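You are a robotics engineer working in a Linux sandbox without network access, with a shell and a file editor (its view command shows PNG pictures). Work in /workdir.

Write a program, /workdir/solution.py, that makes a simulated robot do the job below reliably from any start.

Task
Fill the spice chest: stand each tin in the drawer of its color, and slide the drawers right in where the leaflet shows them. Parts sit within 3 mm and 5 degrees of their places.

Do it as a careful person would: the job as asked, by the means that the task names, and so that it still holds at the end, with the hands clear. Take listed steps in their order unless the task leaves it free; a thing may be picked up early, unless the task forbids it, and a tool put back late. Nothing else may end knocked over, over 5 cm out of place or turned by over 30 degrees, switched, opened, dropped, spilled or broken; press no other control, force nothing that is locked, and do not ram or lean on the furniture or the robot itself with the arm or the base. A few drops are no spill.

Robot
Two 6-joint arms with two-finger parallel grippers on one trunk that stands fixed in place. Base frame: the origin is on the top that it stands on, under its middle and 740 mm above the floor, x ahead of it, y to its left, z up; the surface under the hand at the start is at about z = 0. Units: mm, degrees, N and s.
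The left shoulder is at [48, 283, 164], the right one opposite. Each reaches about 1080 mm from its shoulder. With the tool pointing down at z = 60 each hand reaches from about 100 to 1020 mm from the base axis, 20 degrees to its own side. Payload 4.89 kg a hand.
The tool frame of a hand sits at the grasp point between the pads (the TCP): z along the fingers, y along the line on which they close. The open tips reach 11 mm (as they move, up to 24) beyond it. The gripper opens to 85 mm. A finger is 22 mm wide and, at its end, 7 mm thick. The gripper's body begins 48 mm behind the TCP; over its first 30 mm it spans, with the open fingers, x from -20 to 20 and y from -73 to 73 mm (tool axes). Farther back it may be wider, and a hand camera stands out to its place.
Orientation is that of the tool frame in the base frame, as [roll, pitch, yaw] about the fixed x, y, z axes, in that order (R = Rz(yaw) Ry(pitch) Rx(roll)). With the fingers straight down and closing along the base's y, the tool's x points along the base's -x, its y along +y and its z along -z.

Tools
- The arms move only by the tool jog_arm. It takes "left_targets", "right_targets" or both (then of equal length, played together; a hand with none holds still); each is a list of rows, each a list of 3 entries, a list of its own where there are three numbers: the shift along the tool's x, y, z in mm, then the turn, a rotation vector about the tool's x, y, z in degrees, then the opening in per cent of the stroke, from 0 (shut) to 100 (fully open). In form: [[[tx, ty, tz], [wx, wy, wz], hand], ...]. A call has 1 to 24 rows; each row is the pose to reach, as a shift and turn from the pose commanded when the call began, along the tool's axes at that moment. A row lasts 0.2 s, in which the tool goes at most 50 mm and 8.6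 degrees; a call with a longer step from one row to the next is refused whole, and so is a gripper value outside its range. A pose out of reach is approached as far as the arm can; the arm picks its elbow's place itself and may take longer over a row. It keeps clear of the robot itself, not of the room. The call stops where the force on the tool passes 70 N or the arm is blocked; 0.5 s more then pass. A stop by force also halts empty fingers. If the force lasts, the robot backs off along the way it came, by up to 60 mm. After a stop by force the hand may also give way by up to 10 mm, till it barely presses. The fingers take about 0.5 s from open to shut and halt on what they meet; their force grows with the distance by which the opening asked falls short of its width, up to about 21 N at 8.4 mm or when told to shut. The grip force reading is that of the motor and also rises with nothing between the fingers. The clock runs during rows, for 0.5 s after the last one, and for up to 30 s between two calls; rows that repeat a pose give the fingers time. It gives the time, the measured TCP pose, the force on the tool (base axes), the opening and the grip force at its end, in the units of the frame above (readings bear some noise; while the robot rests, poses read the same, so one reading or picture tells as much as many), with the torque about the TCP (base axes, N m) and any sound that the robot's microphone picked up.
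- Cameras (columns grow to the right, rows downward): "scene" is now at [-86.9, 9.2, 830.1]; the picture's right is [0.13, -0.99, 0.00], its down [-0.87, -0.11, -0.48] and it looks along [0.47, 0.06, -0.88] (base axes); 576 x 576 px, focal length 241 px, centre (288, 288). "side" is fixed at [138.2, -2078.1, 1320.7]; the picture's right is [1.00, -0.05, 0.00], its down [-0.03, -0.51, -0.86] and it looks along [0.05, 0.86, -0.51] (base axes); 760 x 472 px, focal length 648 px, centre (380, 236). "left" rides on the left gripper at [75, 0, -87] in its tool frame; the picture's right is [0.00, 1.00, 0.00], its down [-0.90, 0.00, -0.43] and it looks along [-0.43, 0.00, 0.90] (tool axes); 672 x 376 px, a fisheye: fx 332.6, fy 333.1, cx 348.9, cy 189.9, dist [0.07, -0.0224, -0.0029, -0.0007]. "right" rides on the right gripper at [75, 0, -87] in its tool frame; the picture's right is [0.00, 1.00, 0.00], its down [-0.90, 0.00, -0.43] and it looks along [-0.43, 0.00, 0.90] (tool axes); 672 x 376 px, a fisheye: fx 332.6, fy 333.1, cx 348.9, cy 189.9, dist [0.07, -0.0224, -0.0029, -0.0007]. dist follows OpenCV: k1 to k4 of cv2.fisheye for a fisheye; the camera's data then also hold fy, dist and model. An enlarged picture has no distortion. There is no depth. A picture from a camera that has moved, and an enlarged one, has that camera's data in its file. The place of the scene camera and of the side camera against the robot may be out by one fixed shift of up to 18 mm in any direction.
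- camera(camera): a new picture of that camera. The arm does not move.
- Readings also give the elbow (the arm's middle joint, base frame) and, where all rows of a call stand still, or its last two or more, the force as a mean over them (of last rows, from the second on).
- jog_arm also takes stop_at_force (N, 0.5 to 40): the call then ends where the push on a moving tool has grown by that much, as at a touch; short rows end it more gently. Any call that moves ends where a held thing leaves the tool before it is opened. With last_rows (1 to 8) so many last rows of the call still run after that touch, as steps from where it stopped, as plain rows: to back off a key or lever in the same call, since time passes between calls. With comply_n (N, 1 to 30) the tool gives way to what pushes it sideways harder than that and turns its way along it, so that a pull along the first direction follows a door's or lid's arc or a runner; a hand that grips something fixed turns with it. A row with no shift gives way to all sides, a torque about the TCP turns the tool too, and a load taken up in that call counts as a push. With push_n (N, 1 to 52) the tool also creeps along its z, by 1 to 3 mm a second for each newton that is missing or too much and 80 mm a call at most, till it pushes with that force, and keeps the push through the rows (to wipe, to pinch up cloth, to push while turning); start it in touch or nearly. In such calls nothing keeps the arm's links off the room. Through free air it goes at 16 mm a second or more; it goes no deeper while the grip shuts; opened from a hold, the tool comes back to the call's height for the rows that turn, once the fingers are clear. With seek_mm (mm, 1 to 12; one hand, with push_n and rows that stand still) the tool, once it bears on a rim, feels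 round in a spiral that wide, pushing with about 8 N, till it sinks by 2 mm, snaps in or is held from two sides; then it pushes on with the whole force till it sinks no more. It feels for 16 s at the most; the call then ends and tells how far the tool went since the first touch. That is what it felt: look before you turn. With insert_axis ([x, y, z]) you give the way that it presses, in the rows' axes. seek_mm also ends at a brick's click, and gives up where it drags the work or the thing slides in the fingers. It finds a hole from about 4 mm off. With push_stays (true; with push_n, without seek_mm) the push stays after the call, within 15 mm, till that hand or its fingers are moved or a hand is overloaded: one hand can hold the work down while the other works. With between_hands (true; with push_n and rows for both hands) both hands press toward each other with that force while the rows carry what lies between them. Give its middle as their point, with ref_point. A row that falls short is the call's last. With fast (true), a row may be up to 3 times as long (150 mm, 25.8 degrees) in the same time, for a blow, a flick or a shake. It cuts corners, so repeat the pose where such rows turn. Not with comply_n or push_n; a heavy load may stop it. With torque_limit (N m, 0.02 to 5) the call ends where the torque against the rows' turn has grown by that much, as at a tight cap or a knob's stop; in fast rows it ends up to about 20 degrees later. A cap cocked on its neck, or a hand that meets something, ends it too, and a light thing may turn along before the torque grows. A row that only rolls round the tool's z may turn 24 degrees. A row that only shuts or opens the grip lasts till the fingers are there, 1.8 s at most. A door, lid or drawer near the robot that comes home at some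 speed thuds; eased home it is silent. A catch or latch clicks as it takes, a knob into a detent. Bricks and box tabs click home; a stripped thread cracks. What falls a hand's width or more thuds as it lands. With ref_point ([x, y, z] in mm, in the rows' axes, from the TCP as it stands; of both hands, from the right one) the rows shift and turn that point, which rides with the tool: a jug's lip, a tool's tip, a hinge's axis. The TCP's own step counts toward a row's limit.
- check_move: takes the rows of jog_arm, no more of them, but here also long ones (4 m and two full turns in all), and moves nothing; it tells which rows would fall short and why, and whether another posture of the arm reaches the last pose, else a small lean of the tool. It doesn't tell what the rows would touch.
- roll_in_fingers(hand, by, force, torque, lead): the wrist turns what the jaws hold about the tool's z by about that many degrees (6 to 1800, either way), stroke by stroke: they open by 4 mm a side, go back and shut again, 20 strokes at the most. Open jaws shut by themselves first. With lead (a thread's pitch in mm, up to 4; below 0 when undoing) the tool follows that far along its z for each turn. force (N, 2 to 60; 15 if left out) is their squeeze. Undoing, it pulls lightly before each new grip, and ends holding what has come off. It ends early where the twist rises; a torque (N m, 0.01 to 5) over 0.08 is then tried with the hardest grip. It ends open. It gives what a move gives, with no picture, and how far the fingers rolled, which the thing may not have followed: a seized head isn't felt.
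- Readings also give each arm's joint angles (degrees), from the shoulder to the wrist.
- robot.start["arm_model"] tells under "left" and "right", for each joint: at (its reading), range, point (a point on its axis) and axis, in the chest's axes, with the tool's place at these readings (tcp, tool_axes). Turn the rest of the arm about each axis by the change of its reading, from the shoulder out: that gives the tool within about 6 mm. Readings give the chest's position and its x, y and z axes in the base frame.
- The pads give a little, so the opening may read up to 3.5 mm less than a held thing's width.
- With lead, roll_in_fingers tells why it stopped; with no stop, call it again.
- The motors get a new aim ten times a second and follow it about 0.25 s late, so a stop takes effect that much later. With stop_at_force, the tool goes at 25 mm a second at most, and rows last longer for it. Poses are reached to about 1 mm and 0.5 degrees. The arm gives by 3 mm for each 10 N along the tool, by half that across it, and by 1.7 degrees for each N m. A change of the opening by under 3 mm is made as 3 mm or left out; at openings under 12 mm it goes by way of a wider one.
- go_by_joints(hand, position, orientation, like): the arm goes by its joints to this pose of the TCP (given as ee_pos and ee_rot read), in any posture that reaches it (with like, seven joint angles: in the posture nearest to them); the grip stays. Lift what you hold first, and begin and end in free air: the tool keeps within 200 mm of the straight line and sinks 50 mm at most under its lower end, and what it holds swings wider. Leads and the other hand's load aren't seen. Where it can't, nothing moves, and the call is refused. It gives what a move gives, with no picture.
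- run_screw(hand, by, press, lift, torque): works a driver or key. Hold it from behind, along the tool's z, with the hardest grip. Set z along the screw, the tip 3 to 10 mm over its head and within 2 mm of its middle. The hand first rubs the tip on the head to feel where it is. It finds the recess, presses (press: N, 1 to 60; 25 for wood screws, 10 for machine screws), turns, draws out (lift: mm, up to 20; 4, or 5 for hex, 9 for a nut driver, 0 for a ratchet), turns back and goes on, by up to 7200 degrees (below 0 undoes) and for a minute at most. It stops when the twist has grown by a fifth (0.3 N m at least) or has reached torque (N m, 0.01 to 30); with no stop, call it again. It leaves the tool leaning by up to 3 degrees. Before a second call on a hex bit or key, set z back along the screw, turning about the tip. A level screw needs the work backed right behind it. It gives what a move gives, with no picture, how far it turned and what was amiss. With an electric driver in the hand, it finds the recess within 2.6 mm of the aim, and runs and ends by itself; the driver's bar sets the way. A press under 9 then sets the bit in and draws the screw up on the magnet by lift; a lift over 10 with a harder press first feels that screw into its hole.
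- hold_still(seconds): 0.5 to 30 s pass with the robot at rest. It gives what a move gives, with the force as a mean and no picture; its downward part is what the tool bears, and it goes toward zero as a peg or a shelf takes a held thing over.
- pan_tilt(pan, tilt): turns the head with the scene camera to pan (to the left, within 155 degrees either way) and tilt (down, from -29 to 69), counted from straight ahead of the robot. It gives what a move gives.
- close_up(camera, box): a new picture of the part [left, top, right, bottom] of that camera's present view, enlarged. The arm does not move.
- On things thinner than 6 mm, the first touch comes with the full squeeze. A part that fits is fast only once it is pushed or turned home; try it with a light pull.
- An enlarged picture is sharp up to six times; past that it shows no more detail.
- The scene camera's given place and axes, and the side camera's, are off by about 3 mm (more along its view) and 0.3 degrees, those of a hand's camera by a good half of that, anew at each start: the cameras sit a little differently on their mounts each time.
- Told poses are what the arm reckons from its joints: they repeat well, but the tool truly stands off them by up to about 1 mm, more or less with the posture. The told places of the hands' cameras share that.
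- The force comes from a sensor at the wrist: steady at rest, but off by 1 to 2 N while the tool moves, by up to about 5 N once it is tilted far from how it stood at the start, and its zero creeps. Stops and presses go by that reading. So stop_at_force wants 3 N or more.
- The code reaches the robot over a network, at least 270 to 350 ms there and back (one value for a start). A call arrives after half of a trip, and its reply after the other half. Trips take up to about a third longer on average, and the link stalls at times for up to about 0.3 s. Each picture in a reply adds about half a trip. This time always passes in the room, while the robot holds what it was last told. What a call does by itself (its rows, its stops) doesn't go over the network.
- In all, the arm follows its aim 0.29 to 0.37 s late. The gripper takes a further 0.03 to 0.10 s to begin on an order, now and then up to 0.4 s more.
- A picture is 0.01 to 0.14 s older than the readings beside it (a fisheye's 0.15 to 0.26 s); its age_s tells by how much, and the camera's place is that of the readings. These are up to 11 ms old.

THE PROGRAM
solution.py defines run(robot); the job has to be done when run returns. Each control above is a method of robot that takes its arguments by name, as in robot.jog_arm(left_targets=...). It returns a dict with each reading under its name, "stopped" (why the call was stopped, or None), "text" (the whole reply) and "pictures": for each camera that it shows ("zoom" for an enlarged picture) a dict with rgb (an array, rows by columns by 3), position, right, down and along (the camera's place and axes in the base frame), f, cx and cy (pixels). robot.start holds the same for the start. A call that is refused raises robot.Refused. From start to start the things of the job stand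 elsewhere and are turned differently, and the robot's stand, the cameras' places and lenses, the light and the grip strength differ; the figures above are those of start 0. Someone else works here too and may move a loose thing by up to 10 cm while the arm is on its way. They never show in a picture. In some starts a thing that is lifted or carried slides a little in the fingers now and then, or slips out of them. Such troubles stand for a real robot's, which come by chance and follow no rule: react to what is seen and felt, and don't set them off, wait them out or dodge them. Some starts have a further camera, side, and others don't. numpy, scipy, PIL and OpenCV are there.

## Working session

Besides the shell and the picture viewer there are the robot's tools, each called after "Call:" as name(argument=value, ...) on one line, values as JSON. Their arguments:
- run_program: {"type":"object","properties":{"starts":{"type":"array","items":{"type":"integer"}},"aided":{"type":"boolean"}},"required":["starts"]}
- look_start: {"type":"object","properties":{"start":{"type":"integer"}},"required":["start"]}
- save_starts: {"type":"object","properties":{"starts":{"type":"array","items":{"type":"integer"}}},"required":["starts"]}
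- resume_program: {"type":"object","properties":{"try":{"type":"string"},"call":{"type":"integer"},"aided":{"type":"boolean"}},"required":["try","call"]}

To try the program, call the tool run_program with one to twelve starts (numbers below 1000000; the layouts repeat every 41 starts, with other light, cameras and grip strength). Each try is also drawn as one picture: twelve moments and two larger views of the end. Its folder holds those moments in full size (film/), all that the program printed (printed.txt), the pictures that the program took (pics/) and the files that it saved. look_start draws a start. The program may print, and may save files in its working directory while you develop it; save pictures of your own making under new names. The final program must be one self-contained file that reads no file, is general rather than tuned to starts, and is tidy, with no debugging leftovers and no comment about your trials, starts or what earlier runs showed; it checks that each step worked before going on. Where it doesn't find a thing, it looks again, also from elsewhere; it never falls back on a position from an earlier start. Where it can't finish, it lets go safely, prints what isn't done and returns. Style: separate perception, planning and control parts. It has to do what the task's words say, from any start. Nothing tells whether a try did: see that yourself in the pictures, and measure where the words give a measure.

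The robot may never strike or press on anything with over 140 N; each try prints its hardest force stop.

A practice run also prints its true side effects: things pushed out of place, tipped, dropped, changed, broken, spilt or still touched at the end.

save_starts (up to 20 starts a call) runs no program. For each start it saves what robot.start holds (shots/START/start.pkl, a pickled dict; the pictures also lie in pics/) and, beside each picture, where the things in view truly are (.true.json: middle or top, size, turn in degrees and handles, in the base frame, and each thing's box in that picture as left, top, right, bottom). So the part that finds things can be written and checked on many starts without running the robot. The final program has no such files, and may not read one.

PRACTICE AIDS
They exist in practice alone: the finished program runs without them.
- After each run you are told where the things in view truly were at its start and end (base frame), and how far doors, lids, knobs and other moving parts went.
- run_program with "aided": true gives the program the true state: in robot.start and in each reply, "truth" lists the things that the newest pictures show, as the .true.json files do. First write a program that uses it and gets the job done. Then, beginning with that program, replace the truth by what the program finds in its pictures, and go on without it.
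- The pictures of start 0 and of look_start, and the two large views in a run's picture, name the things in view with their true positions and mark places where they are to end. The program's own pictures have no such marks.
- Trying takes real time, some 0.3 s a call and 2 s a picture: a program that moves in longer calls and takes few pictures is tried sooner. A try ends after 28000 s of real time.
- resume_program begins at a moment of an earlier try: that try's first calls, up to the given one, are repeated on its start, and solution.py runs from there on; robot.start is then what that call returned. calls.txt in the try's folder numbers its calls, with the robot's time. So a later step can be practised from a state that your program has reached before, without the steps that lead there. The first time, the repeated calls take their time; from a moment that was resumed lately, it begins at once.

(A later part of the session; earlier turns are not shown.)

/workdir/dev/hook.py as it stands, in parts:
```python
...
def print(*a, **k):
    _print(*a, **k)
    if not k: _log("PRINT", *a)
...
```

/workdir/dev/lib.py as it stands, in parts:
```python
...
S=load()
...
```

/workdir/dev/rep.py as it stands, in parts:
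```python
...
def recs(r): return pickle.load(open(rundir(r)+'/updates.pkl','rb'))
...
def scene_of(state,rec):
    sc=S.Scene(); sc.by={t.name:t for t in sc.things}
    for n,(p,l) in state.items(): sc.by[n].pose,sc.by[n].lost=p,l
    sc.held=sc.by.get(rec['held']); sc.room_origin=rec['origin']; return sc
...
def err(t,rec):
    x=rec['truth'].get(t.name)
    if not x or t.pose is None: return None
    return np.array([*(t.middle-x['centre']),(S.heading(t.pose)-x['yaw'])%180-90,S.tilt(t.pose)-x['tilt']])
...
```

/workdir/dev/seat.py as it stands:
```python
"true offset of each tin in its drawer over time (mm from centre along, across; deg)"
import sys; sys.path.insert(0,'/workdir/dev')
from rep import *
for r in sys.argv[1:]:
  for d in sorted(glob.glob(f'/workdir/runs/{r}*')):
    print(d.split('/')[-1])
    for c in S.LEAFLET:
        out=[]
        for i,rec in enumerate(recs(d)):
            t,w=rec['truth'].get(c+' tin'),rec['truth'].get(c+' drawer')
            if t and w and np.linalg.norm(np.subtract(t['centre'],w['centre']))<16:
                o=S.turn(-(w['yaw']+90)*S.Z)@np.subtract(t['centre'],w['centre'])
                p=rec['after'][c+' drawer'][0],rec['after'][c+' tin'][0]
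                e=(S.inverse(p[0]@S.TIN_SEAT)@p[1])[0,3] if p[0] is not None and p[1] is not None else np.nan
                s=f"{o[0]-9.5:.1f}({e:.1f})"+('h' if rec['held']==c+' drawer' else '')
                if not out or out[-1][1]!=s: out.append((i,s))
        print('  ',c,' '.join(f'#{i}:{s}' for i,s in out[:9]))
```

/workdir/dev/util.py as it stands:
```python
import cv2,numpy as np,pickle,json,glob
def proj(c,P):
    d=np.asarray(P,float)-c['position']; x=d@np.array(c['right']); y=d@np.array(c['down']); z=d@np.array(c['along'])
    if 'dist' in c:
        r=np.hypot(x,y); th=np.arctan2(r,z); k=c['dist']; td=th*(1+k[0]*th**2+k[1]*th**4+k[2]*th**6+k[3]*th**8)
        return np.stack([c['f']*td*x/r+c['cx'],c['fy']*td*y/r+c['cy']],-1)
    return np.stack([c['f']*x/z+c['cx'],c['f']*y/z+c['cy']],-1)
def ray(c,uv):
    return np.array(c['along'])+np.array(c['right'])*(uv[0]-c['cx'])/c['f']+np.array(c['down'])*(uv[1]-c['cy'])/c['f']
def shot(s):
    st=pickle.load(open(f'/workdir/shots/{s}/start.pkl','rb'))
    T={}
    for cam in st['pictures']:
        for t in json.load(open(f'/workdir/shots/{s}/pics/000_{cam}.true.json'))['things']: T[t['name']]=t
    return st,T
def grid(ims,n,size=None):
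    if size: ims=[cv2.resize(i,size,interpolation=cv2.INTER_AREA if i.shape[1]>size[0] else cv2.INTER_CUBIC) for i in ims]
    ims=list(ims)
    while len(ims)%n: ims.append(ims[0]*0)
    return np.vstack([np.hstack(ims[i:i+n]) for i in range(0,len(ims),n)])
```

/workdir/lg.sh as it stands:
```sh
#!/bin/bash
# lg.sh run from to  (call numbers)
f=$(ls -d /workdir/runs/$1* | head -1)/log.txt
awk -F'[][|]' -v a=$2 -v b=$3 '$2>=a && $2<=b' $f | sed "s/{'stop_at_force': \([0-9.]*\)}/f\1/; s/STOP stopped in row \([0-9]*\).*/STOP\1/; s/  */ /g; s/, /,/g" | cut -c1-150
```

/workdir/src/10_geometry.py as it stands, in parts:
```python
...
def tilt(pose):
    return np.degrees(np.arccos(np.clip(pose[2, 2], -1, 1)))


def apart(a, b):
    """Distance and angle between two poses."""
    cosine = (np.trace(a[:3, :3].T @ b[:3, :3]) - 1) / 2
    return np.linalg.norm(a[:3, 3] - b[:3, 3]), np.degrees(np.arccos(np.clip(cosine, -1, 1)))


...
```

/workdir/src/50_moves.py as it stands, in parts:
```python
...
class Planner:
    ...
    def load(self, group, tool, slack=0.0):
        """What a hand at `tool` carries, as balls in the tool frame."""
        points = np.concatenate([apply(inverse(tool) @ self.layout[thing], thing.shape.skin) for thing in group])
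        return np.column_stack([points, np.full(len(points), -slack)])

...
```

View /tmp/o.png

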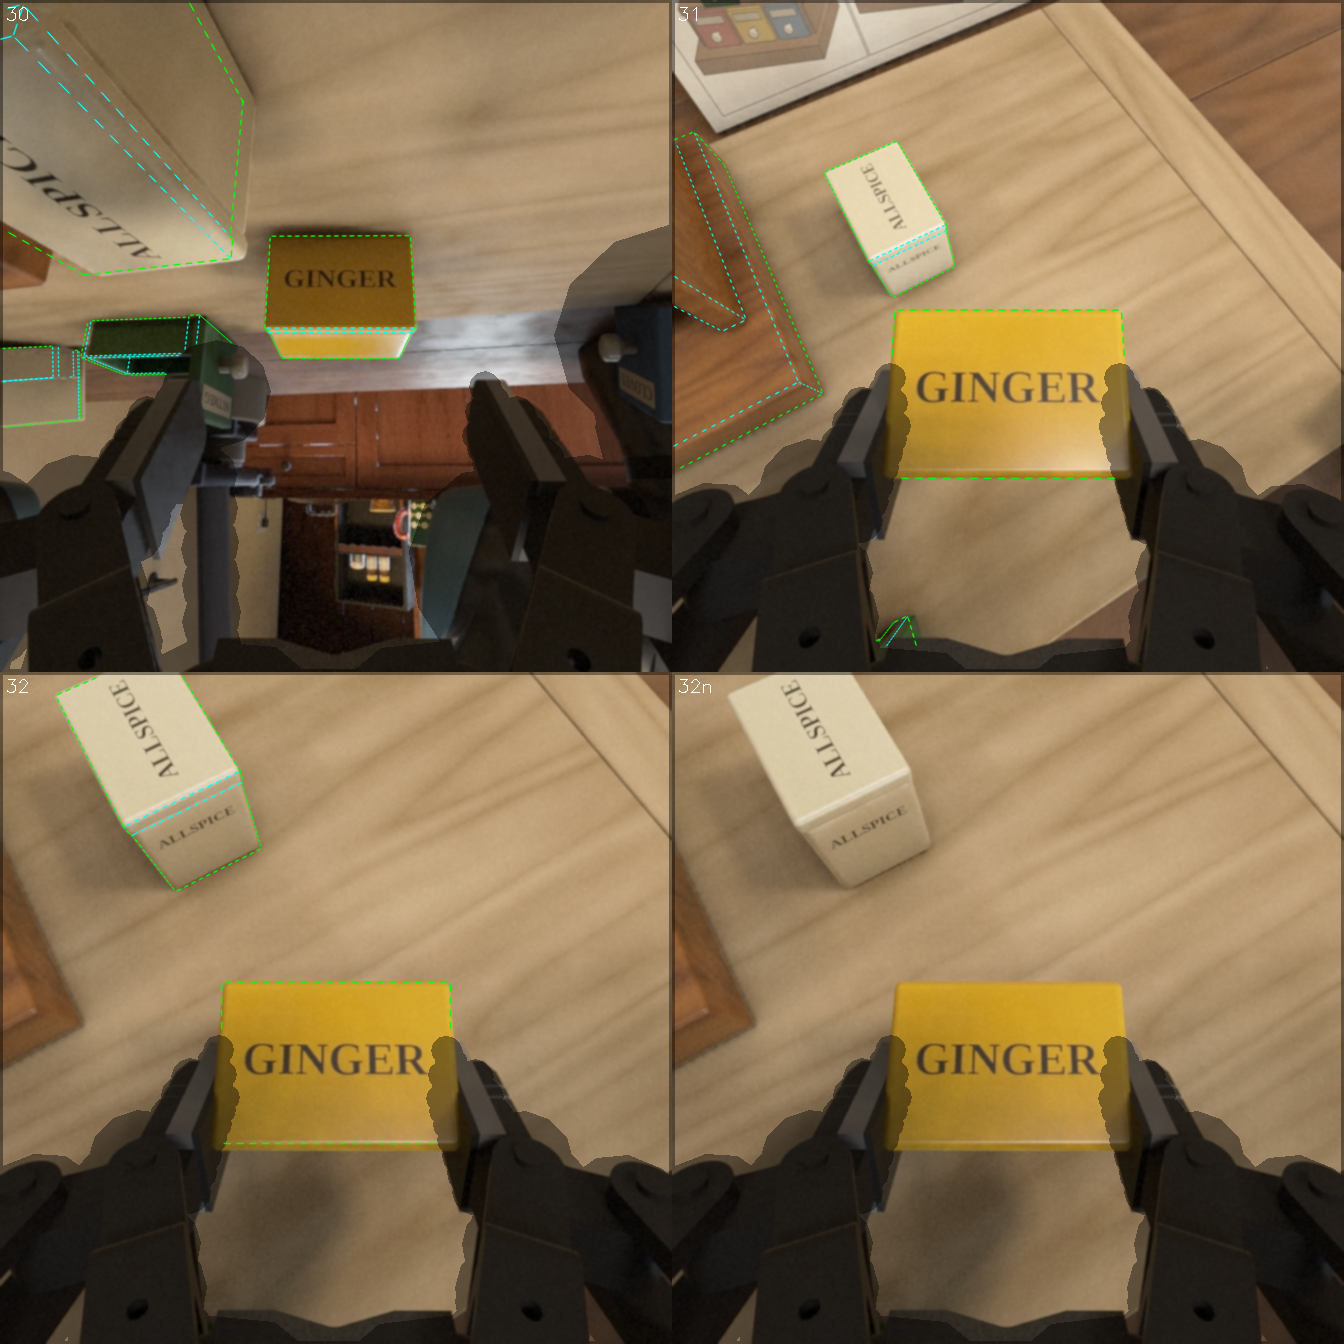

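```bash
cd /workdir && cat > dev/held.py <<'E'
"held-thing jumps and errors, and other large focus errors"
import sys; sys.path.insert(0,'/workdir/dev')
from rep import *
for r in sorted(sum([glob.glob(f'/workdir/runs/{a}*') for a in sys.argv[1:]],[])):
    if not os.path.exists(r+'/updates.pkl'): continue
    for i,rec in enumerate(recs(r)):
        sc=scene_of(rec['after'],rec)
        for n in set(rec['focus']):
            t=sc.by[n]; e=err(t,rec); b=rec['before'][n][0]
            if e is None or t.lost: continue
            d=S.apart(b,t.pose) if b is not None else (0,0)
            h=n==rec['held']
            if (h and (d[0]>2 or d[1]>2)) or np.linalg.norm(e[:3])>2.6 or abs(e[4])>2.5 or (abs(e[3])>2.5 and S.tilt(t.pose)<60):
                print(r.split('/')[-1],f'#{i} call {rec["call"]}',n,'HELD' if h else '',f'd {d[0]:.1f} {d[1]:.1f}','err',np.round(e,1).tolist())
E
grep -q "import os" dev/lib.py || sed -i '1a import os' dev/lib.py; python3 dev/held.py 012 013; for s in 4 25 35 31; do echo == $s; grep "PRINT\|SOUND\|MOVE" runs/013_start$s/log.txt | grep -v "push\|-> chest w49.8 c0" | cut -c1-110; done
```

```text
012_start0 #12 call 68 yellow tin HELD d 3.3 0.5 err [-0.9, -0.1, 0.6, -0.2, 0.4]
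012_start0 #13 call 71 yellow tin HELD d 2.9 0.8 err [-0.6, -0.2, 0.3, -0.1, -0.3]
012_start0 #32 call 161 blue drawer HELD d 2.1 1.0 err [-0.2, -0.5, 0.5, 0.1, -1.0]
012_start0 #37 call 190 green drawer HELD d 9.2 1.4 err [-0.2, 0.2, 0.1, 0.1, 0.5]
012_start0 #41 call 208 green tin HELD d 2.2 0.7 err [-0.3, -1.0, -0.4, 0.2, 0.3]
012_start0 #43 call 216 green tin  d 3.1 0.5 err [-0.5, -3.3, 0.0, 0.2, 0.0]
012_start19 #59 call 294 green tin  d 0.1 0.1 err [2.6, -0.8, 0.2, 0.3, 0.0]
012_start7 #58 call 287 cream tin  d 1.3 0.1 err [-2.9, -0.7, -0.1, 0.2, 0.2]
012_start7 #60 call 298 cream tin  d 0.5 0.0 err [-3.2, -0.9, 0.2, -0.2, 0.0]
013_start12 #5 call 32 chest  d 0.9 0.3 err [2.7, -0.3, 0.0, -0.2, 0.0]
013_start12 #6 call 35 red tin  d 0.5 0.1 err [2.0, -2.1, 0.0, 0.2, 0.0]
013_start12 #7 call 41 chest  d 1.1 0.6 err [2.8, -0.5, 0.0, 0.5, 0.0]
013_start12 #9 call 52 chest  d 1.3 0.6 err [2.6, 0.1, 0.0, -0.1, 0.0]
013_start12 #10 call 60 red drawer  d 1.4 1.2 err [2.8, -0.7, -0.5, -1.3, 0.0]
013_start12 #10 call 60 chest  d 0.1 0.2 err [2.7, -0.3, 0.0, -0.3, 0.0]
013_start12 #19 call 101 chest  d 0.4 0.2 err [2.8, -0.4, 0.0, 0.2, 0.0]
013_start12 #19 call 101 yellow tin  d 1.9 0.3 err [2.7, -0.8, 0.6, 1.5, 0.2]
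013_start12 #20 call 110 chest  d 0.2 0.1 err [2.7, -0.4, 0.0, 0.2, 0.0]
013_start12 #46 call 235 green tin  d 3.4 2.6 err [0.9, -2.6, 3.4, -2.2, -1.3]
013_start12 #47 call 241 green tin HELD d 6.0 1.1 err [0.6, 1.7, -0.8, 0.1, -0.8]
013_start12 #74 call 365 blue tin  d 0.6 0.4 err [1.6, -2.1, 0.0, -0.0, 0.0]
013_start18 #31 call 170 yellow tin HELD d 3.7 5.8 err [1.0, -0.8, -0.9, 0.5, 4.8]
013_start18 #32 call 173 yellow tin HELD d 10.1 13.0 err [5.7, -3.8, -4.3, -0.2, 6.7]
013_start18 #59 call 304 green drawer HELD d 5.3 0.5 err [-0.7, -0.1, 4.4, 0.3, -3.6]
013_start18 #60 call 307 green drawer HELD d 6.2 4.7 err [-0.2, -0.8, 0.7, -0.2, -0.1]
013_start18 #73 call 369 cream drawer HELD d 9.9 4.8 err [0.2, -0.2, -0.3, 0.1, 0.2]
013_start25 #34 call 165 blue drawer  d 1.6 0.6 err [-0.7, -0.4, -0.0, 3.4, 0.3]
013_start25 #49 call 233 green tin  d 3.7 1.1 err [0.2, -3.2, 0.0, 0.1, 0.0]
013_start25 #50 call 240 green tin HELD d 3.6 0.3 err [-0.7, -0.7, -0.5, 0.1, 0.3]
013_start25 #52 call 248 green tin  d 3.3 0.9 err [0.1, 2.4, -2.0, -0.7, 0.5]
013_start25 #54 call 256 green tin HELD d 2.6 1.0 err [1.8, 0.3, -2.2, 0.7, 1.1]
013_start25 #55 call 259 green tin HELD d 0.2 0.2 err [1.5, 0.8, -2.1, -0.2, -0.9]
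013_start31 #8 call 45 red tin  d 2.6 0.3 err [-2.5, 0.9, 1.0, 0.0, 0.0]
013_start35 #11 call 57 red drawer HELD d 10.8 0.0 err [1.5, 0.7, -3.8, -0.2, -2.6]
013_start35 #12 call 60 red drawer HELD d 0.2 0.1 err [1.5, 0.8, -4.1, 0.3, -2.8]
013_start35 #44 call 228 green tin HELD d 6.0 0.2 err [-1.2, 0.7, 0.1, -18.8, 0.5]
013_start4 #22 call 116 yellow tin HELD d 6.3 1.3 err [0.4, -0.1, -0.3, -0.3, 1.3]
013_start4 #26 call 135 yellow drawer HELD d 2.3 0.6 err [-1.0, 0.1, 1.0, 0.1, -1.4]
013_start4 #28 call 146 yellow tin  d 1.9 0.3 err [-3.0, 0.0, 1.3, 0.4, 0.3]
013_start4 #45 call 230 green tin HELD d 2.6 0.0 err [-1.0, 0.6, -2.0, -0.3, 0.1]
== 4
[11|20] MOVE red drawer right -> [229.0, -61.0, 14.0] w49.8 c0 lean 0
[28|66] MOVE red tin right -> red drawer w38.0 c1 lean 0
[37|87] PRINT Red tin: the red tin slipped out of the fingers.
[40|91] MOVE red tin right -> red drawer w38.0 c1 lean 0
[88|194] MOVE yellow tin right -> yellow drawer w38.0 c1 lean 0
[91|200] MOVE yellow tin right -> yellow drawer w38.0 c1 lean 0
[99|217] PRINT Yellow tin: the yellow tin slipped out of the fingers.
[104|223] MOVE yellow tin right -> yellow drawer w38.0 c1 lean 0
[155|336] MOVE blue tin right -> blue drawer w38.0 c1 lean 0
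[204|444] MOVE green drawer right -> [229.0, 60.0, 14.0] w49.8 c5 lean 15
[221|475] MOVE green tin right -> [231.0, 300.0, 14.0] w54.0 c14 lean 15
[238|513] MOVE green tin right -> green drawer w38.0 c1 lean 0
[287|616] MOVE cream drawer right -> [230.0, 98.0, 14.0] w49.8 c0 lean 0
[304|650] MOVE cream tin right -> cream drawer w38.0 c1 lean 0
[356|760] PRINT All five drawers are filled and in.
== 25
[11|21] MOVE cream drawer right -> [111.0, 161.0, 0.0] w49.8 c0 lean 0
[28|71] MOVE red drawer right -> [230.0, -120.0, 14.0] w49.8 c0 lean 0
[31|80] MOVE red drawer right -> [231.0, 120.0, 14.0] w49.8 c0 lean 0
[48|116] MOVE red tin right -> red drawer w38.0 c1 lean 0
[96|217] MOVE yellow tin right -> yellow drawer w38.0 c1 lean 0
[146|323] MOVE green drawer right -> [229.0, -119.0, 14.0] w49.8 c0 lean 0
[163|362] MOVE blue drawer right -> [109.0, -199.0, 0.0] w49.8 c5 lean 30
[179|394] MOVE blue tin right -> blue drawer w38.0 c1 lean 0
[230|510] MOVE green tin left -> [251.0, 120.0, 14.0] w38.0 c9 lean 45
[248|548] MOVE green tin left -> green drawer w38.0 c1 lean 0
[270|593] MOVE green tin left -> green drawer w38.0 c1 lean 0
[318|691] MOVE cream tin left -> cream drawer w38.0 c1 lean 0
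[380|821] PRINT All five drawers are filled and in.
== 35
[11|19] MOVE yellow drawer right -> [230.0, 250.0, 14.0] w49.8 c0 lean 0
[28|70] MOVE red tin right -> red drawer w38.0 c1 lean 0
[76|176] MOVE green drawer right -> [230.0, -169.0, 14.0] w49.8 c0 lean 0
[85|199] PRINT Green drawer: the green drawer slipped out of the fingers.
[85|199] MOVE yellow tin right -> yellow drawer w38.0 c1 lean 0
[134|301] MOVE blue drawer left -> [231.0, -290.0, 14.0] w49.8 c0 lean 0
[146|331] PRINT Blue drawer: the blue drawer slipped out of the fingers.
[151|337] MOVE blue drawer left -> [231.0, -290.0, 14.0] w49.8 c0 lean 0
[168|370] MOVE blue tin left -> blue drawer w38.0 c1 lean 0
[218|481] MOVE green tin right -> [270.0, 57.0, 33.0] w54.0 c5 lean 15
[236|522] MOVE green tin right -> [251.0, 48.0, 14.0] w54.0 c5 lean 45
[249|560] PRINT Green tin: the green tin slipped out of the fingers.
[254|568] MOVE green tin right -> green drawer w38.0 c1 lean 0
[302|670] MOVE cream drawer right -> [231.0, 49.0, 14.0] w49.8 c0 lean 0
[319|706] MOVE cream tin right -> cream drawer w38.0 c1 lean 0
[371|818] PRINT All five drawers are filled and in.
== 31
[11|19] MOVE red drawer right -> [180.0, -160.0, 14.0] w49.8 c5 lean 0
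[28|67] MOVE red tin right -> red drawer w38.0 c1 lean 0
[45|107] MOVE red tin right -> red drawer w38.0 c1 lean 0
[93|209] MOVE yellow drawer right -> [180.0, 200.0, 14.0] w49.8 c0 lean 0
[110|240] MOVE yellow tin right -> yellow drawer w38.0 c1 lean 0
[161|349] MOVE cream tin right -> [343.0, -200.0, 33.0] w44.0 c5 lean 15
[164|357] MOVE blue tin right -> blue drawer w38.0 c1 lean 15
[218|485] MOVE green drawer left -> [180.0, -63.0, 14.0] w49.8 c12 lean 15
[238|530] MOVE green tin right -> [179.0, 199.0, 14.0] w54.0 c5 lean 15
[258|573] MOVE green tin right -> green drawer w38.0 c1 lean 0
[306|672] MOVE cream tin right -> cream drawer w38.0 c1 lean 0
[358|773] PRINT All five drawers are filled and in.
```

```bash
cd /workdir && grep -n "cream tin" runs/013_start31/log.txt | cut -c1-170 | head; ./lg.sh 013_start31 160 176; ./lg.sh 013_start35 76 90;  ./lg.sh 013_start35 45 76
```

```text
19:[11|19]       cream tin  q-1.00 [340.0, -180.0, 36.0]  err [0.7, 0.1, -0.0] yaw -0.5 tilt 0.0/0
162:[114|249]       cream tin  q0.55 [333.0, -147.0, 39.0] d [-6.8, 32.9, 2.9] 130.6 err [-6.1, 33.1, 2.8] yaw -85.4 tilt 85.1/0
228:[161|349] MOVE cream tin right -> [343.0, -200.0, 33.0] w44.0 c5 lean 15
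232:[164|357]       cream tin  q0.45 [338.0, -179.0, 36.0] d [5.5, -32.0, -2.9] 130.2 err [-0.5, 1.1, -0.0] yaw 0.2 tilt 0.0/0
425:[306|672] MOVE cream tin right -> cream drawer w38.0 c1 lean 0
429:[309|677]       cream tin  q0.86 [340.0, -180.0, 36.0] d [1.0, -0.9, 0.0] 0.3 err [0.5, 0.2, -0.0] yaw -0.1 tilt 0.0/0
435:[315|691] LOOK #64 1.0s held=cream tin
437:[315|691]       cream tin  q0.85 [238.0, 88.0, 131.0] d [-0.3, -0.1, 0.2] 0.0 err [0.3, 0.3, 0.4] yaw 0.1 tilt 0.2/0
440:[318|698] LOOK #65 0.6s held=cream tin
441:[318|698]       cream tin  q0.78 [206.0, 90.0, 68.0] d [0.2, -0.0, 0.1] 1.1 err [0.6, -0.1, 0.3] yaw 0.1 tilt 0.7/0
[160|349] jog r 2 [294.1,0.0,156.9] err [-0.7,-0.1,-0.1] 0.2 op 85.3 F [0.0,0.6,-0.5] 
[161|349] LOOK #32 0.3s held=None
[161|349] chest q0.84 [360.0,0.0,107.0] d [-0.0,0.1,0.0] 0.0 err [0.7,0.2,0.0] yaw 0.0 tilt 0.0/0
[161|349] yellow drawer q0.95 [341.0,0.0,71.0] d [0.0,-0.1,0.0] 0.1 err [-0.5,0.1,-0.5] yaw 0.1 tilt 0.0/0
[161|349] MOVE cream tin right -> [343.0,-200.0,33.0] w44.0 c5 lean 15
[162|352] jog r 2 [293.9,0.1,156.9] err [-0.2,0.1,0.0] 0.1 op 62.4 F [-0.2,0.6,-0.6] 
[163|357] jog r 19 [341.3,-142.9,127.4] err [1.1,-0.1,0.7] 0.6 op 62.4 F [-0.1,1.4,0.3] 
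[164|357] LOOK #33 0.3s held=None
[164|357] cream tin q0.45 [338.0,-179.0,36.0] d [5.5,-32.0,-2.9] 130.2 err [-0.5,1.1,-0.0] yaw 0.2 tilt 0.0/0
[164|357] MOVE blue tin right -> blue drawer w38.0 c1 lean 15
[165|360] jog r 2 [341.3,-142.8,127.5] err [0.0,0.1,0.1] 0.1 op 56.4 F [-0.1,1.2,0.0] 
[166|365] jog r 20 [356.9,211.1,129.3] err [-1.8,-0.4,1.4] 0.0 op 56.4 F [-0.2,1.3,0.1] 
[167|365] LOOK #34 1.6s held=None
[167|365] blue tin q0.89 [334.0,222.0,36.0] d [-2.1,0.4,-0.0] 0.1 err [-1.9,0.9,0.0] yaw -0.0 tilt 0.0/0
[168|368] jog r 2 [354.1,213.1,118.6] err [-0.1,0.2,0.3] 0.1 op 56.4 F [-0.9,1.0,0.7] 
[169|372] jog r 17 [340.5,219.1,60.3] err [0.5,-0.1,-0.0] 0.1 op 56.4 F [-1.1,1.2,0.5] f6 
[170|374] jog r 2 [340.5,219.1,60.5] err [0.0,0.0,0.2] 0.4 op 38.1 F [-1.3,1.0,3.0] 
[171|376] jog r 6 [339.5,219.2,135.9] err [-0.5,-0.0,-0.4] 0.2 op 38.1 F [0.0,1.8,-0.9] 
[172|378] jog r 3 [339.6,219.3,164.8] err [0.1,0.1,-0.2] 0.0 op 38.1 F [-0.8,1.5,-0.8] 
[173|384] jog r 24 [258.6,-100.2,165.9] err [1.0,-0.1,0.9] 0.5 op 38.1 F [0.1,0.4,0.1] 
[174|388] jog r 20 [201.7,-322.8,138.7] err [1.3,-0.2,-1.8] 0.5 op 38.1 F [-0.3,0.6,-0.6] 
[175|388] LOOK #35 0.6s held=blue tin
[175|388] blue drawer q0.88 [201.0,-321.0,43.0] d [-1.7,-0.7,0.0] 0.3 err [-1.4,-0.4,-0.5] yaw -0.4 tilt 0.0/0
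[175|388] blue tin q0.88 [196.0,-327.0,114.0] d [0.5,0.4,-0.3] 0.1 err [-2.0,-1.4,0.1] yaw 0.3 tilt 0.2/0
[176|391] jog r 1 [197.5,-323.0,138.1] err [-0.7,0.7,0.5] 0.3 op 38.1 F [0.0,1.2,-0.2] 
[76|176] LOOK #14 0.2s held=None
[76|176] chest q0.84 [410.0,50.0,107.0] d [0.0,-0.2,0.0] 0.0 err [1.5,0.3,0.0] yaw -0.1 tilt 0.0/0
[76|176] red drawer q0.93 [392.0,113.0,71.0] d [0.4,-1.2,0.0] 0.5 err [0.7,-0.1,-0.5] yaw 0.3 tilt 0.0/0
[76|176] MOVE green drawer right -> [230.0,-169.0,14.0] w49.8 c0 lean 0
[77|178] jog r 2 [345.7,114.1,156.4] err [-0.1,0.0,0.1] 0.1 op 68.3 F [-0.2,-0.4,-0.1] 
[78|182] jog r 15 [255.1,-31.5,108.8] err [0.1,0.0,0.5] 0.1 op 68.3 F [0.1,-0.7,-0.1] 
[79|182] LOOK #15 0.1s held=None
[79|182] green drawer q0.92 [255.0,-30.0,43.0] d [-0.3,-0.4,0.0] 0.1 err [-0.1,-0.4,-0.5] yaw -0.2 tilt 0.0/0
[80|184] jog r 2 [254.3,-32.3,98.6] err [-0.4,-0.3,0.3] 0.3 op 68.3 F [0.0,-0.1,0.6] 
[81|189] jog r 17 [254.6,-31.4,38.1] err [-0.1,0.6,-0.2] 0.3 op 68.3 F [-0.4,-0.5,0.4] f6 
[82|191] jog r 2 [254.7,-31.3,38.5] err [0.1,0.1,0.4] 0.1 op 50.0 F [-0.2,-1.0,0.4] 
[83|193] jog r 6 [254.4,-32.8,114.1] err [-0.3,-0.8,-0.2] 0.3 op 50.0 F [-0.6,-0.3,-0.3] 
[84|197] jog r 15 [252.6,-168.5,114.2] err [0.2,0.8,-0.3] 0.2 op 2.7 F [0.0,-1.0,-0.9] STOP15
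[85|199] jog r 2 [252.7,-168.6,114.2] err [0.1,-0.1,0.0] 0.0 op 67.5 F [-0.1,-0.4,-0.3] 
[85|199] PRINT Green drawer: the green drawer slipped out of the fingers.
[85|199] MOVE yellow tin right -> yellow drawer w38.0 c1 lean 0
[86|201] jog r 2 [252.7,-168.6,114.2] err [0.0,0.0,0.0] 0.0 op 56.7 F [0.3,-0.7,-0.4] 
[87|203] jog r 5 [370.2,-209.3,131.0] err [0.2,0.3,-0.2] 0.3 op 56.7 F [0.0,-0.5,-0.5] 
[88|203] LOOK #16 1.4s held=None
[88|203] green drawer LOST q-1.00 [252.0,-168.0,45.0] err [1.7,-2.5,2.0] yaw 2.0 tilt 0.2/0
[88|203] yellow tin q0.90 [370.0,-210.0,36.0] d [-0.4,-0.5,0.0] 0.5 err [0.6,-0.1,0.0] yaw 0.2 tilt 0.0/0
[89|206] jog r 2 [368.9,-210.3,121.2] err [-0.7,-0.2,0.0] 0.4 op 56.7 F [-0.1,-0.4,0.2] 
[90|211] jog r 17 [370.0,-209.8,61.4] err [0.4,0.3,0.2] 0.6 op 56.7 F [0.5,0.1,0.7] f6 
[45|108] LOOK #8 1.1s held=None
[45|108] red drawer q0.93 [277.0,-199.0,42.0] d [-0.4,0.3,0.0] 0.2 err [-0.0,0.5,-0.5] yaw 0.4 tilt 0.0/0
[45|108] blue drawer q0.86 [198.0,-295.0,43.0] d [-2.1,0.9,7.3] 11.7 err [0.3,-0.3,-0.5] yaw -0.3 tilt 0.0/0
[45|108] red tin q0.78 [283.0,-207.0,40.0] d [-0.8,0.1,-0.3] 0.6 err [0.1,-0.2,-0.0] yaw 0.4 tilt 0.0/0
[45|108] MOVE red drawer right -> chest w49.8 c0 lean 0
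[46|112] jog r 2 [284.1,-207.7,135.8] err [-0.1,0.0,-0.3] 0.1 op 84.8 F [-0.1,-0.6,-0.2] 
[47|117] jog r 19 [344.0,114.0,158.2] err [-1.2,0.1,1.2] 0.2 op 84.8 F [0.4,-1.1,0.1] 
[48|117] LOOK #9 0.2s held=None
[48|117] chest q0.84 [410.0,51.0,107.0] d [-0.0,0.1,0.0] 0.2 err [1.1,0.5,0.0] yaw -0.1 tilt 0.0/0
[49|119] jog r 2 [345.0,113.9,158.3] err [1.0,-0.1,0.1] 0.4 op 68.0 F [0.0,-0.1,0.1] 
[50|122] jog r 10 [279.0,-200.3,107.4] err [1.1,-0.5,-0.8] 0.5 op 68.0 F [-0.2,-0.3,0.3] 
[51|122] LOOK #10 0.1s held=None
[51|122] red drawer q0.98 [278.0,-199.0,42.0] d [0.9,-0.6,0.0] 0.1 err [0.9,-0.1,-0.5] yaw 0.3 tilt 0.0/0
[51|122] red tin q0.81 [284.0,-208.0,40.0] d [0.9,-0.6,0.0] 0.1 err [1.0,-0.8,-0.0] yaw 0.3 tilt 0.0/0
[52|124] jog r 2 [278.8,-200.1,98.2] err [-0.0,0.4,-0.0] 0.3 op 68.0 F [-0.2,-0.8,0.7] 
[53|128] jog r 17 [278.7,-201.2,38.0] err [-0.1,-0.7,-0.2] 0.5 op 68.0 F [0.3,-0.2,0.0] f6 
[54|131] jog r 2 [278.9,-201.2,38.3] err [0.2,0.0,0.3] 0.5 op 50.0 F [0.1,-0.4,0.3] 
[55|133] jog r 6 [277.9,-200.0,113.6] err [-0.9,0.5,-0.6] 0.4 op 50.0 F [0.5,-0.3,-1.6] 
[56|136] jog r 13 [322.0,114.3,137.4] err [0.8,0.1,1.1] 0.5 op 50.0 F [0.3,-0.4,-1.1] 
[57|136] LOOK #11 0.1s held=red drawer
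[57|136] chest q0.88 [411.0,50.0,107.0] d [0.7,-0.3,0.0] 0.2 err [1.8,0.2,0.0] yaw 0.1 tilt 0.0/0
[57|136] red drawer q0.86 [320.0,114.0,131.0] d [0.9,0.1,-10.7] 0.0 err [1.5,0.7,-3.8] yaw -0.2 tilt 0.4/3
[57|136] red tin q1.00 [331.0,114.0,129.0] d [0.9,0.1,-10.7] 0.0 err [1.1,0.8,-3.4] yaw 0.8 tilt 0.4/3
[58|139] jog r 2 [321.2,113.5,128.7] err [0.5,-0.1,0.6] 0.3 op 50.0 F [0.3,-0.3,-0.4] 
[59|142] jog r 11 [320.9,112.7,83.3] err [0.2,-0.9,0.2] 0.3 op 50.0 F [0.0,-0.1,-0.1] f6 
[60|142] LOOK #12 0.1s held=red drawer
[60|142] red drawer q0.86 [320.0,113.0,77.0] d [-0.1,-0.1,0.2] 0.1 err [1.5,0.8,-4.1] yaw 0.3 tilt 0.2/3
[61|144] jog r 1 [320.8,113.7,83.1] err [-0.0,0.1,0.2] 0.3 op 50.0 F [0.2,-0.3,-0.4] 
[62|146] jog r 6 [321.2,113.9,74.5] err [0.4,0.3,1.6] 0.8 op 50.0 F [0.0,0.0,0.7] f4 STOP6
[63|147] jog r 1 [320.0,113.8,75.6] err [-0.8,0.2,-0.3] 0.3 op 50.0 F [-0.3,-0.5,-0.8] 
[64|151] jog r 13 [347.9,113.1,76.0] err [0.3,-0.6,0.1] 0.3 op 50.0 F [-0.6,-0.1,-0.9] f6 
[65|152] jog r 3 [347.9,113.2,75.3] err [0.0,0.1,1.3] 0.1 op 50.0 F [-0.6,-0.1,0.0] f4 STOP3
[66|154] jog r 2 [347.9,113.2,75.2] err [0.0,0.0,-0.1] 0.0 op 59.7 F [-0.7,0.0,0.2] 
[67|156] jog r 5 [347.8,113.1,145.8] err [-0.3,-0.1,0.6] 0.0 op 59.7 F [0.1,0.1,-0.4] 
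[68|156] LOOK #13 0.3s held=None
[68|156] chest q0.81 [410.0,51.0,107.0] d [-0.4,0.3,0.0] 0.2 err [1.4,0.5,0.0] yaw -0.1 tilt 0.0/0
[68|156] red drawer q0.80 [346.0,114.0,69.0] d [-0.2,0.3,0.0] 0.4 err [1.3,0.5,-2.1] yaw 0.6 tilt 0.2/0
[68|156] red tin q0.68 [357.0,114.0,66.0] d [-0.3,0.3,0.0] 0.4 err [0.8,0.6,-1.6] yaw 0.6 tilt 0.2/0
[68|156] MOVE push red drawer right
[69|158] jog r 2 [347.7,113.1,145.5] err [-0.1,0.0,-0.3] 0.0 op 0.0 F [0.4,0.2,-0.1] 
[70|160] jog r 3 [284.3,113.5,146.6] err [-0.5,0.4,-0.0] 0.4 op 0.0 F [0.0,-0.5,-0.1] 
[71|164] jog r 16 [285.4,113.1,76.2] err [0.6,-0.0,-0.4] 0.3 op 0.0 F [-0.1,-0.4,0.4] f6 
[72|170] jog r 24 [335.9,114.5,76.6] err [-4.8,0.3,-0.0] 0.4 op 0.0 F [-0.9,-0.7,-0.3] f5 STOP24
[73|172] jog r 7 [325.1,114.0,146.3] err [-0.8,-0.5,-0.3] 0.0 op 0.0 F [0.2,-0.2,-0.1] 
[74|174] jog r 2 [325.4,114.1,147.0] err [0.3,0.1,0.7] 0.1 op 85.3 F [-0.4,-0.5,-0.2] 
[75|176] jog r 2 [345.8,114.1,156.3] err [0.1,-0.1,-0.7] 0.3 op 85.3 F [0.0,-0.5,-0.1] 
[76|176] LOOK #14 0.2s held=None
[76|176] chest q0.84 [410.0,50.0,107.0] d [0.0,-0.2,0.0] 0.0 err [1.5,0.3,0.0] yaw -0.1 tilt 0.0/0
[76|176] red drawer q0.93 [392.0,113.0,71.0] d [0.4,-1.2,0.0] 0.5 err [0.7,-0.1,-0.5] yaw 0.3 tilt 0.0/0
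[76|176] MOVE green drawer right -> [230.0,-169.0,14.0] w49.8 c0 lean 0
```

```bash
cd /workdir && python3 dev/seat.py 013 2>&1 | tail -40; ls shots/0 shots/0/pics start0 start0/pics; python3 -c "
import json;d=json.load(open('shots/0/pics/000_right.true.json'));print(json.dumps(d)[:1500])"
```

```text
013_start12
   red #4:-0.3(0.8) #6:-0.3(1.2) #7:0.5(1.2)h #9:0.5(1.3) #35:-0.5(1.3)
   yellow #14:0.8(-0.2) #16:0.8(-0.4) #17:0.5(-0.4)h #19:-0.5(1.0) #20:0.5(1.0)
   blue #29:0.5(0.3) #32:-0.5(0.3)h #34:-0.5(0.9)
   green #49:2.5(1.9) #50:2.5(1.8) #53:0.5(0.9) #55:0.5(1.3) #56:0.5(1.3)h #58:1.5(1.5) #59:0.5(1.5)
   cream #67:0.5(0.7) #69:0.5(1.0) #70:1.5(1.0)h #71:0.5(1.0)h #72:0.5(1.2)
013_start18
   red #8:0.5(0.2) #11:0.5(0.1) #12:0.5(0.1)h #14:0.5(0.0) #15:-0.5(0.0)
   yellow #37:-0.5(-0.8) #39:-0.5(-0.7) #40:0.5(-0.7)h #41:-0.5(-0.7)h #42:-0.5(1.4)
   blue #51:-0.5(-0.6) #53:-0.5(0.0) #54:-0.5(0.0)h #56:-0.5(0.5) #57:-1.5(0.5)
   green #65:-1.5(-1.5) #67:-1.5(-0.6) #68:-0.5(-0.6)h #70:-0.5(0.9) #71:-1.5(0.9)
   cream #79:-0.5(-1.9) #80:-0.5(-0.9) #83:-0.5(-0.3) #85:-0.5(0.3) #86:0.5(0.3)h #88:0.5(1.2) #89:-0.5(1.2)
013_start25
   red #13:-0.5(-0.5) #15:-0.5(-0.0) #16:0.5(-0.0)h #17:-0.5(-0.0)h #18:-0.5(0.7)
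   yellow #23:0.8(0.5) #25:0.8(-0.6) #26:-0.5(-0.6)h #27:0.5(-0.6)h #28:-0.5(-0.5)
   blue #41:0.5(-0.1) #44:0.5(-0.0) #45:-0.5(-0.0)h #46:0.5(-0.0)h #47:-0.5(-1.0)
   green #56:-1.5(-1.0) #58:-1.5(-1.9) #59:-1.5(-2.2) #62:-0.5(-0.6) #64:-0.5(-1.4) #65:-1.5(-1.4)h #66:-0.5(-1.4)h #67:-1.5(-1.4)
   cream #72:0.5(0.2) #74:0.5(-0.1) #75:0.5(-0.1)h #77:0.5(-0.4)
013_start31
   red #8:-1.5(-2.5) #9:-1.5(-1.6) #12:-1.5(-2.0) #14:-1.5(-1.7) #15:-0.5(-1.7)h #16:-1.5(-1.7)h #17:-1.5(-1.6) #18:-0.5(-1.6) #32:-1.5(-1.6)
   yellow #26:-1.5(-1.5) #28:-1.5(-1.2) #29:-1.5(-1.2)h #31:-0.5(-1.2) #32:-1.5(-1.2)
   blue #37:0.4(-0.7) #40:0.4(-1.0) #41:0.5(-1.0)h #43:0.5(1.1) #44:-0.5(1.1)
   green #56:1.5(0.8) #58:1.5(1.1) #59:1.5(1.1)h #60:0.5(1.1)h #61:1.5(1.1) #62:0.5(1.1)
   cream #66:-0.5(-1.6) #68:-0.5(-0.7) #69:-1.5(-0.7)h #70:-0.5(-0.7)h #71:-0.5(-1.0)
013_start35
   red #8:0.5(1.0) #11:1.5(1.0)h #13:1.5(0.9) #14:0.5(0.9)
   yellow #19:0.5(-0.1) #21:0.5(-0.7) #22:-0.5(-0.7)h #23:0.5(-0.7)h #24:0.5(-0.8) #25:-0.5(-0.8)
   blue #36:-1.5(-0.9) #38:-1.5(-0.6) #39:-0.5(-0.6)h #41:-1.5(-0.2)
   green #53:-1.5(-0.8) #55:-1.5(-1.7) #56:-1.5(-1.7)h #58:-1.5(-1.7) #59:-2.5(-1.7)
   cream #67:-0.5(-0.3) #70:-0.5(-0.3)h #72:0.5(-0.3) #73:-1.5(-0.3)
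013_start4
   red #10:-0.5(-0.8) #12:-0.5(-1.0) #13:-0.5(-1.0)h #15:-0.5(0.9) #16:-1.5(0.9)
   yellow #23:0.7(0.7) #25:0.7(-0.2) #26:0.5(-0.2)h #28:0.5(-1.2) #29:-0.5(-1.2)
   blue #33:-0.5(0.3) #35:-0.5(-0.8) #36:-0.5(-0.8)h #38:0.5(0.5) #39:-1.5(0.5)
   green #51:1.5(0.4) #53:1.5(1.0) #54:1.5(1.0)h #55:0.5(1.0)h #56:1.5(1.5) #57:0.5(1.5)
   cream #65:0.5(0.4) #68:0.5(0.4)h #70:0.5(-0.9) #71:-0.5(-0.9)
shots/0:
pics
start.pkl

shots/0/pics:
000_left.json
000_left.png
000_left.true.json
000_right.json
000_right.png
000_right.true.json
000_scene.json
000_scene.png
000_scene.true.json
000_side.json
000_side.png
000_side.true.json

start0:
pics

start0/pics:
000_left.json
000_left.png
000_right.json
000_right.png
000_scene.json
000_scene.png
000_side.json
000_side.png
{"time_s": 0.0, "things": [{"name": "red spice drawer", "centre": [283.0, -184.0, 43.0], "size": [57.0, 89.0, 57.0], "yaw": -65.0, "tilt": 0, "foot_top_z": [14.0, 71.0], "box": [270, 0, 341, 75]}, {"name": "cinnamon tin", "centre": [327.0, 325.0, 36.0], "size": [38.0, 54.0, 44.0], "yaw": 95.0, "tilt": 0, "foot_top_z": [14.0, 58.0], "box": [609, 71, 653, 116]}, {"name": "yellow spice drawer", "centre": [142.0, 270.0, 29.0], "size": [57.0, 89.0, 57.0], "yaw": 131.0, "tilt": 0, "foot_top_z": [0.0, 57.0], "box": [573, -69, 656, 16]}, {"name": "ginger tin", "centre": [414.0, -224.0, 36.0], "size": [38.0, 54.0, 44.0], "yaw": 178.0, "tilt": 0, "foot_top_z": [14.0, 58.0], "box": [259, 117, 304, 154]}, {"name": "blue spice drawer", "centre": [155.0, -270.0, 36.0], "size": [57.0, 89.0, 57.0], "yaw": 152.0, "tilt": 19, "foot_top_z": [-1.0, 73.0], "box": [194, -85, 276, -16]}, {"name": "cloves tin", "centre": [319.0, 210.0, 36.0], "size": [38.0, 54.0, 44.0], "yaw": 22.0, "tilt": 0, "foot_top_z": [14.0, 58.0], "box": [555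, 56, 606, 103]}, {"name": "green spice drawer", "centre": [162.0, -48.0, 38.0], "size": [57.0, 89.0, 57.0], "yaw": 118.0, "tilt": 11, "foot_top_z": [-1.0, 76.0], "box": [380, -90, 459, -19]}, {"name": "nutmeg tin", "centre": [196.0, 394.0, 36.0], "size": [38.0, 54.0, 44.0], "yaw": -139.0, "tilt": 0, "foot_top_z": [14.0, 58.0], "box": [638, -10, 692, 53]}, {"name": "cream spice drawer", "centre": [165.0, 133.0, 37.0], "size": [57.0, 89.0, 57.0], "yaw": -142.0, "tilt": 14,
```

```bash
cd /workdir && cat dev/seat.py; grep -n "LOOK\|cream tin" runs/013_start31/log.txt | grep -B1 "cream tin  q0.55"; ls runs/002_start1/pics runs/005_start1/pics | head -40
```

```text
"true offset of each tin in its drawer over time (mm from centre along, across; deg)"
import sys; sys.path.insert(0,'/workdir/dev')
from rep import *
for r in sys.argv[1:]:
  for d in sorted(glob.glob(f'/workdir/runs/{r}*')):
    print(d.split('/')[-1])
    for c in S.LEAFLET:
        out=[]
        for i,rec in enumerate(recs(d)):
            t,w=rec['truth'].get(c+' tin'),rec['truth'].get(c+' drawer')
            if t and w and np.linalg.norm(np.subtract(t['centre'],w['centre']))<16:
                o=S.turn(-(w['yaw']+90)*S.Z)@np.subtract(t['centre'],w['centre'])
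                p=rec['after'][c+' drawer'][0],rec['after'][c+' tin'][0]
                e=(S.inverse(p[0]@S.TIN_SEAT)@p[1])[0,3] if p[0] is not None and p[1] is not None else np.nan
                s=f"{o[0]-9.5:.1f}({e:.1f})"+('h' if rec['held']==c+' drawer' else '')
                if not out or out[-1][1]!=s: out.append((i,s))
        print('  ',c,' '.join(f'#{i}:{s}' for i,s in out[:9]))
160:[114|249] LOOK #23 2.6s held=None
162:[114|249]       cream tin  q0.55 [333.0, -147.0, 39.0] d [-6.8, 32.9, 2.9] 130.6 err [-6.1, 33.1, 2.8] yaw -85.4 tilt 85.1/0
runs/002_start1/pics:
000_left.json
000_left.png
000_right.json
000_right.png
000_scene.json
000_scene.png
000_side.json
000_side.png

runs/005_start1/pics:
000_left.json
000_left.png
000_right.json
000_right.png
000_scene.json
000_scene.png
000_side.json
000_side.png
001_zoom.json
001_zoom.png
002_zoom.json
002_zoom.png
003_zoom.json
003_zoom.png
004_zoom.json
004_zoom.png
005_right.json
005_right.png
006_zoom.json
006_zoom.png
```

```bash
cd /workdir && python3 dev/rep.py 013_start31 23b 23 23n 33 && cp /tmp/o.png /tmp/o1.png; ls runs/005_start1/pics/*.png; python3 - <<'E'
import cv2,glob,sys
sys.path.insert(0,'/workdir/dev')
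from util import grid
fs=sorted(glob.glob('/workdir/runs/005_start1/pics/*_zoom.png'))
ims=[cv2.imread(f) for f in fs]
print([i.shape for i in ims])
cv2.imwrite('/tmp/o2.png',grid(ims,4,(340,340)))
E
```

```text
runs/005_start1/pics/000_left.png
runs/005_start1/pics/000_right.png
runs/005_start1/pics/000_scene.png
runs/005_start1/pics/000_side.png
runs/005_start1/pics/001_zoom.png
runs/005_start1/pics/002_zoom.png
runs/005_start1/pics/003_zoom.png
runs/005_start1/pics/004_zoom.png
runs/005_start1/pics/005_right.png
runs/005_start1/pics/006_zoom.png
[(576, 576, 3), (576, 576, 3), (576, 576, 3), (576, 576, 3), (672, 672, 3)]
```

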